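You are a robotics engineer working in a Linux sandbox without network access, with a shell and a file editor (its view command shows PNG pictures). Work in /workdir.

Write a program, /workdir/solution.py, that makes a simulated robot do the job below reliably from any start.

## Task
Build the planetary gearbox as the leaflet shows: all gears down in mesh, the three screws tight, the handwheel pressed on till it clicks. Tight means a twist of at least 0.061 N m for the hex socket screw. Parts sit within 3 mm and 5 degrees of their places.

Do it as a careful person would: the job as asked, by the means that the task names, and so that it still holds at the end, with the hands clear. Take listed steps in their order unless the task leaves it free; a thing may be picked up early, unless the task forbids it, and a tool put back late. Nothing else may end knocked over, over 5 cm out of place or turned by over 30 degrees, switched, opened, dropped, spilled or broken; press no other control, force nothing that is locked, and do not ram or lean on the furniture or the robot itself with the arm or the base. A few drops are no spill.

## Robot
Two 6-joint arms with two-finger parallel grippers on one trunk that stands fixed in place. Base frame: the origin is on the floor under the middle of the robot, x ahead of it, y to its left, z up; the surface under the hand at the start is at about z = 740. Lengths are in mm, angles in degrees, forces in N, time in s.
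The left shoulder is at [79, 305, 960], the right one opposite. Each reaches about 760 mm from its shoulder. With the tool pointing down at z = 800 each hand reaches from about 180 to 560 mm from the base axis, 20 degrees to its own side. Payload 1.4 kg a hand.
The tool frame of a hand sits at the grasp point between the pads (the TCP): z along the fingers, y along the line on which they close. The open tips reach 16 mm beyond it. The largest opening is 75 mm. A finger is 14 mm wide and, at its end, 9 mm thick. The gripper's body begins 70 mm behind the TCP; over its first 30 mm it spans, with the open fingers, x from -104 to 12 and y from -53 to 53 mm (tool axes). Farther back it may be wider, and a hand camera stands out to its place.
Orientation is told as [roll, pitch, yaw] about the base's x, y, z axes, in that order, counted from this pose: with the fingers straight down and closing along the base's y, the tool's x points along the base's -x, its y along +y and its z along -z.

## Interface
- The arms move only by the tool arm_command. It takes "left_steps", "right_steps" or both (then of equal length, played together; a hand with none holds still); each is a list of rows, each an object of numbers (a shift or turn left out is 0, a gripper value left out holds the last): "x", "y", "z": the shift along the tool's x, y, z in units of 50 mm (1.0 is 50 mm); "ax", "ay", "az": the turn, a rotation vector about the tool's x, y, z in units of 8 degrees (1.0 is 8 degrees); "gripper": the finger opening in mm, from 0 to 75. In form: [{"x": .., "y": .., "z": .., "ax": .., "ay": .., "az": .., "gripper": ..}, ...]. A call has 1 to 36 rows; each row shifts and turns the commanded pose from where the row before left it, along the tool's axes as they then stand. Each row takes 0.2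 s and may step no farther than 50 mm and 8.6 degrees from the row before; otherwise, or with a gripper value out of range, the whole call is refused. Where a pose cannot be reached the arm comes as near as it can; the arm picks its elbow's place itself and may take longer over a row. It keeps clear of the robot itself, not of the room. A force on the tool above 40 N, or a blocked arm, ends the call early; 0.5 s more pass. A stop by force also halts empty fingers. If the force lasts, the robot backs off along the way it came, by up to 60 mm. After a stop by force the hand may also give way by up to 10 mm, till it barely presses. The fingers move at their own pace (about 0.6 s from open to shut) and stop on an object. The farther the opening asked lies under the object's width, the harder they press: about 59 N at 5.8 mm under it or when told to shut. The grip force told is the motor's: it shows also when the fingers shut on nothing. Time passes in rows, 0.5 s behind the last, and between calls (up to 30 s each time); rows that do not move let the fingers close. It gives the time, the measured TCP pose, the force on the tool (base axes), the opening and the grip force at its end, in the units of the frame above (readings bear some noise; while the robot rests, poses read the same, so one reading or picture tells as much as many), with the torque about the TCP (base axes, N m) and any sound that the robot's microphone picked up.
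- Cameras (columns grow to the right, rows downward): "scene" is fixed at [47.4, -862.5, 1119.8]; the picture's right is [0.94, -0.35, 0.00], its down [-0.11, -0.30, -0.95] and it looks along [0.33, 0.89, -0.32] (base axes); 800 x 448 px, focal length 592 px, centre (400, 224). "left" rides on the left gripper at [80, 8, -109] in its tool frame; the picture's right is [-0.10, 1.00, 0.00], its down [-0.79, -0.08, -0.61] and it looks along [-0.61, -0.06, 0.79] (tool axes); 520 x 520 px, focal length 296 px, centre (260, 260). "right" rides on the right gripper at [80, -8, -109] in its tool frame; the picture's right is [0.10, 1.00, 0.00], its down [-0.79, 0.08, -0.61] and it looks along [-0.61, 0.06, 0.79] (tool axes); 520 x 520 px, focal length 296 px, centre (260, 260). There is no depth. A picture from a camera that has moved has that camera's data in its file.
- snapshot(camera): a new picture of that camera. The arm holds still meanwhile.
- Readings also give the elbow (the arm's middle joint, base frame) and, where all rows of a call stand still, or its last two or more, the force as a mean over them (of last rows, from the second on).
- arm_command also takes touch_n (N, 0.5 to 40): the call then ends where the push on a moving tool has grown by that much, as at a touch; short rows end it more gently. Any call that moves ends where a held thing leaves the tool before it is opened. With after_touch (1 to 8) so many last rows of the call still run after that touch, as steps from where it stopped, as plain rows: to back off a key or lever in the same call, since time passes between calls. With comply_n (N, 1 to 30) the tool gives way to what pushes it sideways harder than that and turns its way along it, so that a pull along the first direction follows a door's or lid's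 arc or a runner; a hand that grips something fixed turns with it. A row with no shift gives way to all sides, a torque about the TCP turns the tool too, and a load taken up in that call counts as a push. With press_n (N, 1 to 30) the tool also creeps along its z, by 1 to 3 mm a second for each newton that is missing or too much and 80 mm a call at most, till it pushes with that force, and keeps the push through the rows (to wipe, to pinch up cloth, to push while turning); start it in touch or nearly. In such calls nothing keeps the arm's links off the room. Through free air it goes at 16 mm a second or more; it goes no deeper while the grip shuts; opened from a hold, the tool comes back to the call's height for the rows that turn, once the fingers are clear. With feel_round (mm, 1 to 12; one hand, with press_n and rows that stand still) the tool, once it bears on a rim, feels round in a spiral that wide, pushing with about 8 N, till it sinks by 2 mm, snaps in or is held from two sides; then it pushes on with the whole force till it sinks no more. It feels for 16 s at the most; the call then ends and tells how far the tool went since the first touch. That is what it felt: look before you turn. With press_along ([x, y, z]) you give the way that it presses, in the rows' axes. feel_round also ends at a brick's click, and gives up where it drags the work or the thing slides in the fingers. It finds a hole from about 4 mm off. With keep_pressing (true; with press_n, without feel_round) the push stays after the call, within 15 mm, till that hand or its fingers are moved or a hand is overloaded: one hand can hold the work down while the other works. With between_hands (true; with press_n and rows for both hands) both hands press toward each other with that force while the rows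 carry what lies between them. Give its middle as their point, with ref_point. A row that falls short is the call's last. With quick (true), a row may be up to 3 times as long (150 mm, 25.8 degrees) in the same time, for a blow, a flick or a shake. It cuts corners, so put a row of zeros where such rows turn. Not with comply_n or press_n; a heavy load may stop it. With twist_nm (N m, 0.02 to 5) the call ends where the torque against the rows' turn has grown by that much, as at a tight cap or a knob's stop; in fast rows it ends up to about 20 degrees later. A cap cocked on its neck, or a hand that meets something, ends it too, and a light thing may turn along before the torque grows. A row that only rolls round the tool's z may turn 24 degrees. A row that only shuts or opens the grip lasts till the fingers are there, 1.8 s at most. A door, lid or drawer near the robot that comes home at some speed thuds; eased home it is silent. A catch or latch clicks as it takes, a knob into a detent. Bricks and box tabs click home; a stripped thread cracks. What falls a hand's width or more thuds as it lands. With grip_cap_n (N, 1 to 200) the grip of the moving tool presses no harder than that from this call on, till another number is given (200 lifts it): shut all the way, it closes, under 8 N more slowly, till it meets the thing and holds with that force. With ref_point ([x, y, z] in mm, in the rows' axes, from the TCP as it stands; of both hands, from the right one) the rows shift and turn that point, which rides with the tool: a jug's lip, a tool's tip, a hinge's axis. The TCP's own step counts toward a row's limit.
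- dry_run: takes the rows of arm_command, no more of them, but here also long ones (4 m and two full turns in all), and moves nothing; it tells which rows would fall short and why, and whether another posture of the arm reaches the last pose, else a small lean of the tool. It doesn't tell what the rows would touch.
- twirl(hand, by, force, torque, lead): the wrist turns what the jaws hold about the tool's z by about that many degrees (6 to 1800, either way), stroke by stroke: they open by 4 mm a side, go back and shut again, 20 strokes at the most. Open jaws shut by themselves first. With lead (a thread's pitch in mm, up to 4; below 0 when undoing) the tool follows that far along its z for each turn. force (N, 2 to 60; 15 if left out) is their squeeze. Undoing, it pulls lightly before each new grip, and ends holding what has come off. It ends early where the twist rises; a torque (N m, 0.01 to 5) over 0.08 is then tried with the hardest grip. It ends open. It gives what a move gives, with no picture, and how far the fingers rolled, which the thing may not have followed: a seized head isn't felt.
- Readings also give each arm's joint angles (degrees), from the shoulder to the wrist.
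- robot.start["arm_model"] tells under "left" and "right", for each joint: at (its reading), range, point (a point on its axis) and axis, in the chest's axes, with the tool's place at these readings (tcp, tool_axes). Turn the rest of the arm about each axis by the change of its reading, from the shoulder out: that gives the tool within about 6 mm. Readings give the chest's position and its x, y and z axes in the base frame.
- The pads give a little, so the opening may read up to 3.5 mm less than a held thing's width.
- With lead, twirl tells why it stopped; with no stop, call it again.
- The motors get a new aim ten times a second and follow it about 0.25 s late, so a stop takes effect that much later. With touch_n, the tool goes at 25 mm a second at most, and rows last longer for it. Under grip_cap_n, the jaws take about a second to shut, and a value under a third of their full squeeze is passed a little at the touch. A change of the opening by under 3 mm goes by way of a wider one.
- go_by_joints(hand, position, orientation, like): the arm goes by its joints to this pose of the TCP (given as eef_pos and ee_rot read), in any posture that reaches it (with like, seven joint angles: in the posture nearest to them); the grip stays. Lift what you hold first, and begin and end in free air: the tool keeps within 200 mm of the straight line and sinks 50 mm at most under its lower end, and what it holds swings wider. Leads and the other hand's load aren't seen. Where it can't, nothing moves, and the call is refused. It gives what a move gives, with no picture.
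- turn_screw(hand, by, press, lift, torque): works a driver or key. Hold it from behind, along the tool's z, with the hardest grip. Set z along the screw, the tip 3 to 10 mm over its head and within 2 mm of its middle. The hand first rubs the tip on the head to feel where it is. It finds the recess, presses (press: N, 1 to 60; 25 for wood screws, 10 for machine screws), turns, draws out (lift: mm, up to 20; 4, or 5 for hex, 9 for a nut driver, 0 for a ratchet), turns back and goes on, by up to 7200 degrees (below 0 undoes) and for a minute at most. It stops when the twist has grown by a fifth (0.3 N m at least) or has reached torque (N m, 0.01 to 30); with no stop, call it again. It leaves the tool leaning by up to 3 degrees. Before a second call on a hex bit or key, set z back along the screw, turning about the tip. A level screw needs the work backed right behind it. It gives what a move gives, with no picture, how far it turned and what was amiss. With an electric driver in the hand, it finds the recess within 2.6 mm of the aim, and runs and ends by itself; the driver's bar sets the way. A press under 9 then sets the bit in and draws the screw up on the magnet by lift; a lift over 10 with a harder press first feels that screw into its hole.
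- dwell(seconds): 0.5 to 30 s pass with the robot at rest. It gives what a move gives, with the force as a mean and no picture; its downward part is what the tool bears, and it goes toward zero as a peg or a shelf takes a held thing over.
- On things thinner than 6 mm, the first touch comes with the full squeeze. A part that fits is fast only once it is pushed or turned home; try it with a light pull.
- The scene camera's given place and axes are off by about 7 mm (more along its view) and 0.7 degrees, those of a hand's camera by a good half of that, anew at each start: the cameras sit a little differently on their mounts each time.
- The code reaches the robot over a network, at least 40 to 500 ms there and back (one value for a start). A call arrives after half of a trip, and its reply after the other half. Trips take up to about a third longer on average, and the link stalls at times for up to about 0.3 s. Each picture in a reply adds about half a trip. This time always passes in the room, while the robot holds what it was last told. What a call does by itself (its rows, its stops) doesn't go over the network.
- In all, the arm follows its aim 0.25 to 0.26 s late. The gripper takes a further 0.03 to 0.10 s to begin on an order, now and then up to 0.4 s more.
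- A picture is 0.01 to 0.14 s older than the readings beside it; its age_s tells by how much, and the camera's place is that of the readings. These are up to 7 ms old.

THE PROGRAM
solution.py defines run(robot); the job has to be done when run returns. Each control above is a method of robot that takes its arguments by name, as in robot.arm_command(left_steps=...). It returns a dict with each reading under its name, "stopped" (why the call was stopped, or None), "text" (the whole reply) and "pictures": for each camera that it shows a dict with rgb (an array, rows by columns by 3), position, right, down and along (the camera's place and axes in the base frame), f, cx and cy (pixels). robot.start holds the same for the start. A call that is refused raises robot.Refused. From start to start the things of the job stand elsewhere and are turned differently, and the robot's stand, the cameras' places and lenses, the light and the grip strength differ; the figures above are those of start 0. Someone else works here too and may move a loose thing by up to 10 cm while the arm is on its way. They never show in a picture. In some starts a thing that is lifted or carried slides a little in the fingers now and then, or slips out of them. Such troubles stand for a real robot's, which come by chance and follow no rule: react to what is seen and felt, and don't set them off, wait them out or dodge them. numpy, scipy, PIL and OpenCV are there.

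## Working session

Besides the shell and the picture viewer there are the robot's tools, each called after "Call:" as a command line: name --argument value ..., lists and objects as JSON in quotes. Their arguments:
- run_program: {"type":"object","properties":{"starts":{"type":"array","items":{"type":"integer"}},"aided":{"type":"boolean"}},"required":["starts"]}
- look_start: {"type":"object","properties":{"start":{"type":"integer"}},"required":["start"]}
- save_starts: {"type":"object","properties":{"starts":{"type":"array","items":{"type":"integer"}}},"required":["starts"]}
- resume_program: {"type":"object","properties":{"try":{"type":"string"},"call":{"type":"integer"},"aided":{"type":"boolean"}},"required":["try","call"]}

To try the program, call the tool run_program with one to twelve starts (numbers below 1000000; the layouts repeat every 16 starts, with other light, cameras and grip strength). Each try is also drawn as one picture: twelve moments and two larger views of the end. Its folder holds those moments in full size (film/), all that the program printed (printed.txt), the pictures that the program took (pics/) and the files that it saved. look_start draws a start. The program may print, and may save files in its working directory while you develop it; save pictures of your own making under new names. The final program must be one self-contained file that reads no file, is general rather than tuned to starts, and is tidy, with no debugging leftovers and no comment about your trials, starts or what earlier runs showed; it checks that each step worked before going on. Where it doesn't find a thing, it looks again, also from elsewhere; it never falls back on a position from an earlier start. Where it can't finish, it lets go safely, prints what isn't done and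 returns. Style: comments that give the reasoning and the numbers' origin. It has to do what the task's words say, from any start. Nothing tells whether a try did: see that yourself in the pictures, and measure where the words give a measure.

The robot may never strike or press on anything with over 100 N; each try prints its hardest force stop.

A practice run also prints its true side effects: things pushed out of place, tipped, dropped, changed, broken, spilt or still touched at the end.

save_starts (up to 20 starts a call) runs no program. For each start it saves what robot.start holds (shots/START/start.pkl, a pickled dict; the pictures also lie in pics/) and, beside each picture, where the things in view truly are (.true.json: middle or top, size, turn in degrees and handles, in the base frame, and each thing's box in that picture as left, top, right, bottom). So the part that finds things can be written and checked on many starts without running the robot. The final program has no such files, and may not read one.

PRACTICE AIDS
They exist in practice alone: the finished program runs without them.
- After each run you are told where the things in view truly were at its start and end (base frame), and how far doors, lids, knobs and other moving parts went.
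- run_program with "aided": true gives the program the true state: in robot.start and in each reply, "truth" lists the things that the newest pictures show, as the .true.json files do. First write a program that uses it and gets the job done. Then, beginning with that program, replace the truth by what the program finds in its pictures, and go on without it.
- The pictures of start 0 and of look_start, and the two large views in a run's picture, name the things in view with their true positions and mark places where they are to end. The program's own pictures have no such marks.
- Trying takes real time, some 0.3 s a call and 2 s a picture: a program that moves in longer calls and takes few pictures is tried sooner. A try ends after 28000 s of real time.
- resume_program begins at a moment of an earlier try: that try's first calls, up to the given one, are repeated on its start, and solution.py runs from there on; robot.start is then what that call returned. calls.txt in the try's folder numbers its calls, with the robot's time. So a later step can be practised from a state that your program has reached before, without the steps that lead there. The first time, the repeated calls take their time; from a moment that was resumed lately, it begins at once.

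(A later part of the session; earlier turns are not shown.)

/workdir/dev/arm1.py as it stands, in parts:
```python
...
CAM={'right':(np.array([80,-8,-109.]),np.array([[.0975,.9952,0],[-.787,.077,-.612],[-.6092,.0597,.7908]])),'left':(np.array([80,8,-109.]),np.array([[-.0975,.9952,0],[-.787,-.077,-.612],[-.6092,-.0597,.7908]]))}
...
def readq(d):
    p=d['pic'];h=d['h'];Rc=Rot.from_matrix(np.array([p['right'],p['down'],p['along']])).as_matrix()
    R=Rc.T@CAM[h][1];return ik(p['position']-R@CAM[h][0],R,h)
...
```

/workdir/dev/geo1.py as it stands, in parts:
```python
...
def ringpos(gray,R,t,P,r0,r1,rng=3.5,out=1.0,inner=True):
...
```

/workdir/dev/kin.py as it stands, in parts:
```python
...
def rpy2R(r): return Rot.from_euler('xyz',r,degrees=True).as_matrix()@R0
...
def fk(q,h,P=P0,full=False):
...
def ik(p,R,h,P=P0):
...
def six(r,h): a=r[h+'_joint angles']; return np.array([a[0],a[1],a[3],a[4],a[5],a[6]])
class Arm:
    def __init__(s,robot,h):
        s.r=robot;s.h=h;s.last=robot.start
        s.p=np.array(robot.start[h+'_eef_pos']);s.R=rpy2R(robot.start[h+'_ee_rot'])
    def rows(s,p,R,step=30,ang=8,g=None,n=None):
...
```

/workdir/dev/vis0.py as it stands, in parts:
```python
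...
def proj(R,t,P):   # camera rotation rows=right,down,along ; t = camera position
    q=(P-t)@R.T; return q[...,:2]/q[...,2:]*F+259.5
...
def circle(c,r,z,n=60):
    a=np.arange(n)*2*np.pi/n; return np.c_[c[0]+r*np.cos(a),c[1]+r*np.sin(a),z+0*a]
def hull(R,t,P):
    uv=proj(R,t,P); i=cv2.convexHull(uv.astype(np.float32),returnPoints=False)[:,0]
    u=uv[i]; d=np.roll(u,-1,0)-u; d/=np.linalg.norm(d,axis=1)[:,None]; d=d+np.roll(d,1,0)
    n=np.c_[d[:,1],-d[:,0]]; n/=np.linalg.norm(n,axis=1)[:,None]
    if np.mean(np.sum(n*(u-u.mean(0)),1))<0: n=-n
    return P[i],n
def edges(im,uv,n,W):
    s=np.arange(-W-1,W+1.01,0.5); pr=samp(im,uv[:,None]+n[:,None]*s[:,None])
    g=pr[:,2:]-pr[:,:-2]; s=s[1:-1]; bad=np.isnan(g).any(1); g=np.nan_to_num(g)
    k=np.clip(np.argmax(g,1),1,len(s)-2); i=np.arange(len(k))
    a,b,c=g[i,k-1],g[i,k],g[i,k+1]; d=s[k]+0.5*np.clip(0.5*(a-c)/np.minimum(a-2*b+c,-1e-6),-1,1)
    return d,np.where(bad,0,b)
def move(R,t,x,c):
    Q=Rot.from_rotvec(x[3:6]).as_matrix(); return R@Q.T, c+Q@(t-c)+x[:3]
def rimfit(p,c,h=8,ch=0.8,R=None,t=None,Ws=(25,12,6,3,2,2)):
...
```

Call:
run_program --starts '[17,20]' --aided true

```text
start 17: the program ran to its end; ended at 144 s after 203 calls; force stops 0; side effects: none; picture: runs/007_start17/film.png
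truly, at the start (base frame, mm): gearbox base middle [408.0, -127.0, 754.0], turned -94.0 degrees; ball bearing middle [485.0, -244.0, 761.0], turned -90.0 degrees; planet gear middle [379.0, 258.0, 747.0], turned -116.0 degrees; ball bearing middle [457.0, -285.0, 755.0], turned -86.0 degrees; planet gear middle [575.0, 200.0, 747.0], turned -175.0 degrees; ball bearing middle [470.0, -350.0, 755.0], turned -88.0 degrees; planet gear middle [534.0, 137.0, 747.0], turned 127.0 degrees; sun gear middle [543.0, -255.0, 759.0], turned -139.0 degrees; ring gear middle [350.0, 53.0, 747.0], turned 61.0 degrees; three-armed keeper middle [502.0, 5.0, 744.0], turned -180.0 degrees; hex socket screw middle [530.0, -140.0, 747.0], turned -85.0 degrees; hex socket screw middle [461.0, -450.0, 747.0], turned -52.0 degrees; hex socket screw middle [379.0, -247.0, 747.0], turned -123.0 degrees; handwheel middle [327.0, -299.0, 748.0], turned 128.0 degrees; tee handle hex key middle [470.0, -391.0, 813.0], turned 0.0 degrees; planetary gearbox leaflet middle [711.0, -130.0, 873.0], turned -92.0 degrees
truly, at the end (base frame, mm): gearbox base middle [408.0, -127.0, 754.0], turned -94.0 degrees; ball bearing middle [485.0, -244.0, 761.0], turned -90.0 degrees; planet gear middle [379.0, 258.0, 747.0], turned -116.0 degrees; ball bearing middle [457.0, -285.0, 755.0], turned -86.0 degrees; planet gear middle [575.0, 200.0, 747.0], turned -175.0 degrees; ball bearing middle [470.0, -350.0, 755.0], turned -88.0 degrees; planet gear middle [534.0, 137.0, 747.0], turned 127.0 degrees; sun gear middle [543.0, -255.0, 759.0], turned -139.0 degrees; ring gear middle [350.0, 53.0, 747.0], turned 61.0 degrees; three-armed keeper middle [502.0, 5.0, 744.0], turned -180.0 degrees; hex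 socket screw middle [530.0, -140.0, 747.0], turned -85.0 degrees; hex socket screw middle [461.0, -450.0, 747.0], turned -52.0 degrees; hex socket screw middle [379.0, -247.0, 747.0], turned -123.0 degrees; handwheel middle [327.0, -299.0, 748.0], turned 128.0 degrees; model plinth middle [421.0, 412.0, 749.0], turned -90.0 degrees; planetary gearbox leaflet middle [711.0, -130.0, 873.0], turned -92.0 degrees

start 20: the program ran to its end; ended at 142 s after 203 calls; force stops 0; side effects: none; picture: runs/007_start20/film.png
truly, at the start (base frame, mm): gearbox base middle [302.0, -154.0, 754.0], turned 23.0 degrees; ball bearing middle [435.0, -244.0, 761.0], turned -90.0 degrees; planet gear middle [261.0, 249.0, 747.0], turned 37.0 degrees; ball bearing middle [418.0, -291.0, 755.0], turned -85.0 degrees; planet gear middle [504.0, 79.0, 747.0], turned -77.0 degrees; ball bearing middle [413.0, -334.0, 755.0], turned -86.0 degrees; planet gear middle [550.0, 215.0, 747.0], turned -35.0 degrees; sun gear middle [298.0, -375.0, 759.0], turned 34.0 degrees; ring gear middle [298.0, 99.0, 747.0], turned 31.0 degrees; three-armed keeper middle [476.0, -40.0, 744.0], turned -23.0 degrees; hex socket screw middle [340.0, -352.0, 747.0], turned -125.0 degrees; hex socket screw middle [443.0, -65.0, 747.0], turned -123.0 degrees; hex socket screw middle [511.0, -242.0, 747.0], turned 107.0 degrees; handwheel middle [456.0, -165.0, 748.0], turned 6.0 degrees; tee handle hex key middle [420.0, -391.0, 813.0], turned 0.0 degrees; model plinth middle [371.0, 412.0, 749.0], turned -90.0 degrees
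truly, at the end (base frame, mm): gearbox base middle [302.0, -154.0, 754.0], turned 23.0 degrees; ball bearing middle [435.0, -244.0, 761.0], turned -90.0 degrees; planet gear middle [261.0, 249.0, 747.0], turned 37.0 degrees; ball bearing middle [418.0, -291.0, 755.0], turned -85.0 degrees; planet gear middle [504.0, 79.0, 747.0], turned -77.0 degrees; ball bearing middle [413.0, -334.0, 755.0], turned -86.0 degrees; planet gear middle [550.0, 215.0, 747.0], turned -35.0 degrees; sun gear middle [298.0, -375.0, 759.0], turned 34.0 degrees; ring gear middle [298.0, 99.0, 747.0], turned 31.0 degrees; three-armed keeper middle [476.0, -40.0, 744.0], turned -23.0 degrees; hex socket screw middle [340.0, -352.0, 747.0], turned -125.0 degrees; hex socket screw middle [443.0, -65.0, 747.0], turned -123.0 degrees; hex socket screw middle [511.0, -242.0, 747.0], turned 107.0 degrees; handwheel middle [456.0, -165.0, 748.0], turned 6.0 degrees; model plinth middle [371.0, 412.0, 749.0], turned -90.0 degrees; tee handle hex key middle [420.0, -391.0, 813.0], turned 0.0 degrees
```

```bash
cd /workdir/dev; cat > fr.py <<'E'
from arm1 import *
from geo1 import ringpos
import matplotlib
E
python3 -c "import matplotlib; print(matplotlib.__version__)"; cat > fr.py <<'E'
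from arm1 import *
from geo1 import ringpos
def basefit(p,base):
    c=np.array(base['centre']);R,t,r,P=rimfit(p,c,h=10,Ws=(35,25,12,6,3,2,2));gray=p['rgb'].mean(2).astype(np.float32)
    M=np.vstack([circle(c,65.9,740,120),circle(c,65.9,749.2,120),circle(c,65.1,750,120)])
    P,n=hull(R,t,M);uv=proj(R,t,P);d,g=edges(cv2.GaussianBlur(p['rgb'][...,0].astype(np.float32),(0,0),.6),uv,n,2);m=(g>.3*np.median(g))&(abs(d)<1)
    e=(uv+n*d[:,None])[m];P=P[m];n=n[m];Q=[];U=[]
    for k in range(3):
        a=np.radians(base['yaw']+90+120*k);q0=np.array([c[0]+30*np.cos(a),c[1]+30*np.sin(a),768])
        q,sc=ringpos(gray,R,t,q0,2.1,3.4)
        if sc>12: Q.append(q0);U.append(proj(R,t,q))
    def f(x):
        a=move(R,t,x,c);return np.r_[np.sum((proj(*a,P)-e)*n,1)*.6,(proj(*a,np.array(Q))-U).ravel()]
    return move(R,t,least_squares(f,np.zeros(6),loss='soft_l1',f_scale=.2,x_scale='jac').x,c)
s=sys.argv[1]
L=pickle.load(open(f'/workdir/runs/007_start{s}/log.pkl','rb'));h='right';last=None;q0=L[2]['qc'];off=None
for l in L:
    r=l['r'];q=ik(r[h+'_eef_pos'],rpy2R(r[h+'_ee_rot']),h);tr=''
    if l['pic'] is not None:
        Rc,t=basefit(l['pic'],l['base']);R=Rc.T@CAM[h][1];qt=ik(t-R@CAM[h][0],R,h);qr=readq(dict(pic=l['pic'],h=h))
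        if off is None: off=qt-qr
        pt,Rt=fk(qt-off,h);pr,Rr=fk(qr,h);tr=(qt-off-qr),pt-pr
    if l['tag'][0]=='j':
        j=l['tag'][1]
        if j!=last: print('\njoint',j,end=': ');last=j
        print(f"{l['tag'][2]:.2f}>{six(r,h)[j]-q0[j]:.1f}/{q[j]-q0[j]:.2f}"+(f"[{tr[0][j]:.2f}]" if tr!='' else ''),end='  ')
    else:
        p=fk(l['qc'],h)[0]
        print('\n',l['tag'],'lag',l['qc']-q,'dp',np.array(r[h+'_eef_pos'])-p,'z',r[h+'_eef_pos'][2],'F',r[h+'_force'],*(tr[1:] if tr!='' else ''),end='')
E
python3 fr.py 17
```

```text
joint 0: -1.20>-0.8/-0.81[0.00]  -0.60>-0.5/-0.53  0.00>-0.2/-0.27[-0.29]  0.30>0.1/0.07  0.60>0.3/0.30[-0.34]  0.90>0.7/0.63  1.20>0.9/0.84[-0.25]  1.20>1.0/0.92  0.60>0.7/0.66  0.30>0.6/0.61  0.00>0.3/0.27[0.08]  -0.15>0.2/0.21  -0.30>-0.0/-0.09  -0.60>-0.2/-0.28[0.08]  -0.90>-0.6/-0.63  -1.20>-0.8/-0.89[0.03]  0.00>-0.4/-0.45  
joint 1: -2.00>-0.7/-0.77[0.05]  -1.00>-0.6/-0.67  0.00>-0.6/-0.76[0.04]  0.50>-0.4/-0.46  1.00>0.2/0.27[0.08]  1.50>0.8/0.85  2.00>1.3/1.36[-0.04]  2.00>1.3/1.27  1.00>1.2/1.22  0.50>1.3/1.23  0.00>1.2/1.10[0.16]  -0.25>0.5/0.49  -0.50>0.5/0.42  -1.00>0.1/-0.02[0.09]  -1.50>-0.3/-0.41  -2.00>-0.7/-0.73[0.03]  0.00>-0.7/-0.70  
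joint 2: -2.00>-1.6/-1.58[0.07]  -1.00>-1.6/-1.52  0.00>-0.2/-0.34[-0.01]  0.50>0.4/0.47  1.00>0.6/0.62[0.03]  1.50>1.8/1.73  2.00>1.8/1.82[0.08]  2.00>1.8/1.83  1.00>1.5/1.47  0.50>1.0/1.06  0.00>0.9/0.69[0.07]  -0.25>0.1/0.01  -0.50>-0.0/-0.02  -1.00>-0.7/-0.67[0.11]  -1.50>-0.9/-0.83  -2.00>-1.2/-1.21[-0.07]  0.00>-0.6/-0.62  
joint 3: -1.40>-0.8/-0.89[0.09]  -0.70>-0.9/-0.91  0.00>-0.5/-0.54[0.01]  0.35>-0.1/-0.15  0.70>0.4/0.34[-0.05]  1.05>0.9/0.99  1.40>0.9/0.86[-0.11]  1.40>0.9/0.82  0.70>0.8/0.74  0.35>0.8/0.72  0.00>-0.0/-0.15[0.03]  -0.17>-0.0/-0.01  -0.35>0.1/0.00  -0.70>-0.3/-0.23[-0.06]  -1.05>-1.0/-0.97  -1.40>-1.0/-1.00[-0.05]  0.00>-0.6/-0.63  
joint 4: -1.40>-1.0/-1.00[0.25]  -0.70>-0.8/-0.80  0.00>-0.5/-0.50[0.05]  0.35>-0.3/-0.30  0.70>0.0/0.00[0.01]  1.05>0.6/0.60  1.40>0.6/0.60[0.01]  1.40>0.6/0.60  0.70>0.4/0.40  0.35>0.5/0.50  0.00>0.1/0.10[0.15]  -0.17>0.1/0.10  -0.35>0.1/0.10  -0.70>-0.2/-0.20[0.23]  -1.05>-0.2/-0.20  -1.40>-1.0/-1.00[0.26]  0.00>-0.5/-0.50  
joint 5: -1.40>-1.1/-1.17[0.06]  -0.70>-0.9/-0.86  0.00>-0.7/-0.70[-0.02]  0.35>0.0/-0.05  0.70>0.0/-0.09[-0.00]  1.05>0.7/0.61  1.40>0.7/0.61[-0.03]  1.40>0.7/0.61  0.70>0.6/0.61  0.35>0.4/0.32  0.00>0.4/0.39[0.01]  -0.17>0.2/0.17  -0.35>-0.1/-0.13  -0.70>-0.2/-0.20[0.02]  -1.05>-0.9/-0.89  -1.40>-0.9/-0.89[0.07]  0.00>-0.5/-0.56  
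 ('back',) lag [ 0.09  0.26 -0.22  0.06  0.3   0.56] dp [-0.19 -0.33  1.  ] z 806.0 F [0.4, -0.3, 0.0] [ 0.6  -1.41 -0.22]
 ('dwell',) lag [ 0.09  0.26 -0.22  0.06  0.3   0.56] dp [-0.19 -0.33  1.  ] z 806.0 F [0.1, -0.1, 0.2]
 ('dwell',) lag [ 0.09  0.26 -0.22  0.06  0.3   0.56] dp [-0.19 -0.33  1.  ] z 806.0 F [-0.5, 0.2, 0.5]
 ('dwell',) lag [ 0.09  0.25 -0.23  0.07  0.3   0.56] dp [-0.19 -0.33  0.9 ] z 805.9 F [-0.2, -0.3, -1.4]
 ('dwell',) lag [ 0.09  0.27 -0.27  0.09  0.3   0.55] dp [-0.29 -0.33  0.9 ] z 805.9 F [-1.1, 0.4, 0.2]
 ('dwell',) lag [ 0.09  0.27 -0.27  0.09  0.3   0.55] dp [-0.29 -0.33  0.9 ] z 805.9 F [-0.5, -0.3, 0.6]
 ('dwell',) lag [ 0.09  0.27 -0.27  0.09  0.3   0.55] dp [-0.29 -0.33  0.9 ] z 805.9 F [-0.1, 0.0, 0.2]
 ('z', 810) lag [ 0.33  1.08 -0.93  0.66  0.27  0.39] dp [ 1.33 -1.46  3.9 ] z 813.9 F [-3.0, -2.8, 1.3]
 ('z', 790) lag [ 0.26  0.84  0.29 -0.22  0.27  0.23] dp [3.43 0.34 7.1 ] z 797.1 F [-1.5, -0.4, 1.7] [ 1.31 -2.11 -0.67]
 ('z', 780) lag [ 0.26  0.71  0.35 -0.25  0.27  0.23] dp [3.43 0.34 6.4 ] z 786.4 F [1.3, 0.7, 1.0] [ 1.18 -2.   -0.87]
 ('z', 776) lag [ 0.23  0.96  0.07 -0.22  0.27  0.2 ] dp [2.73 0.24 7.2 ] z 783.2 F [0.0, -0.1, 2.0] [ 1.58 -2.07 -0.54]
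 ('z', 772) lag [ 0.19  0.83  0.27 -0.29  0.27  0.15] dp [3.03 0.84 7.  ] z 779.0 F [0.1, -0.4, 0.4] [ 1.55 -1.87 -0.84]
 ('z', 768) lag [ 0.2   0.9   0.11 -0.2   0.27  0.16] dp [2.83 0.64 6.9 ] z 774.9 F [0.0, -0.1, 1.0] [ 1.59 -2.37 -0.98]
 ('z', 764) lag [ 0.18  0.74  0.29 -0.31  0.27  0.14] dp [2.83 0.84 6.4 ] z 770.4 F [-2.3, -1.2, 1.2] [ 1.41 -2.2  -0.95]
 ('z', 760) lag [ 0.15  0.99 -0.06 -0.12  0.27  0.12] dp [2.43 0.84 6.9 ] z 766.9 F [-2.1, -1.5, 2.5] [ 1.65 -2.38 -0.49]
 ('z', 756) lag [ 0.16  1.39  0.13 -0.71  0.27  0.12] dp [ 2.53  0.84 10.8 ] z 766.8 F [-1.1, -1.8, 4.5] [ 1.6  -2.47 -0.47]
 ('z', 752) lag [ 0.18  1.85  0.22 -1.25  0.27  0.15] dp [ 2.53  0.64 14.7 ] z 766.7 F [-0.2, -0.1, 4.6] [ 1.58 -2.26 -0.28]
 ('z', 748) lag [ 0.2   2.27  0.35 -1.8   0.27  0.16] dp [ 2.63  0.54 18.5 ] z 766.5 F [0.0, -0.3, 7.6] [ 1.58 -2.24 -0.2 ]
 ('z', 744) lag [ 0.18  2.71  0.47 -2.36  0.27  0.15] dp [ 2.63  0.64 22.4 ] z 766.4 F [0.0, -1.5, 7.9] [ 1.8  -2.38 -0.31]
 ('z', 738) lag [ 0.17  3.44  0.51 -3.14  0.27  0.14] dp [ 2.43  0.64 28.3 ] z 766.3 F [-0.6, -0.7, 10.3] [ 1.66 -2.39 -0.23]
 ('z', 730) lag [ 0.17  4.37  0.62 -4.18  0.27  0.14] dp [ 2.43  0.64 36.  ] z 766.0 F [-2.5, -0.7, 12.5] [ 1.77 -2.48 -0.02]
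 ('z', 720) lag [ 0.15  5.48  0.89 -5.66  0.27  0.12] dp [ 2.43  0.84 45.8 ] z 765.8 F [-4.6, -3.6, 17.2] [ 1.63 -2.32  0.6 ]
 ('z', 730) lag [ 0.16  4.29  0.84 -4.42  0.27  0.13] dp [ 2.43  0.74 36.3 ] z 766.3 F [-2.4, -0.9, 13.9] [ 1.64 -2.24  0.2 ]
 ('z', 740) lag [ 0.22  3.21  0.5  -2.89  0.27  0.18] dp [ 2.63  0.34 26.4 ] z 766.4 F [-0.9, 0.5, 10.8] [ 1.59 -2.09 -0.2 ]
 ('z', 750) lag [ 0.18  2.08  0.29 -1.56  0.27  0.15] dp [ 2.53  0.64 16.8 ] z 766.8 F [0.3, -0.3, 6.6] [ 1.73 -2.33 -0.51]
 ('z', 756) lag [ 0.19  1.47  0.08 -0.74  0.27  0.16] dp [ 2.53  0.54 11.2 ] z 767.2 F [-0.5, 0.6, 4.4] [ 1.6  -2.12 -0.69]
 ('z', 762) lag [ 0.18  0.84 -0.12  0.09  0.27  0.15] dp [2.53 0.64 5.5 ] z 767.5 F [0.6, -0.1, 1.9] [ 1.43 -2.17 -1.04]
 ('z', 768) lag [ 0.2   0.17 -0.28  0.82  0.27  0.16] dp [ 2.43  0.44 -0.3 ] z 767.7 F [1.2, 0.1, 0.4] [ 1.58 -2.04 -1.24]
 ('z', 774) lag [ 0.16 -0.46 -0.6   0.57  0.22  0.13] dp [-2.07 -1.86 -5.6 ] z 768.4 F [-0.2, 0.4, 0.0] [ 1.37 -2.02 -1.31]
 ('z', 780) lag [ 0.21 -0.86 -0.86  0.53  0.25  0.18] dp [-4.47 -3.56 -9.2 ] z 770.8 F [0.0, 0.1, -2.4] [ 1.73 -2.18 -1.47]
 ('z', 790) lag [ 0.21 -0.79 -0.83  0.74  0.24  0.18] dp [-3.17 -2.86 -8.9 ] z 781.1 F [2.5, 0.2, -1.9] [ 1.46 -2.15 -1.56]Traceback (most recent call last):
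  File "<string>", line 1, in <module>
    import matplotlib; print(matplotlib.__version__)
    ^^^^^^^^^^^^^^^^^
ModuleNotFoundError: No module named 'matplotlib'
```

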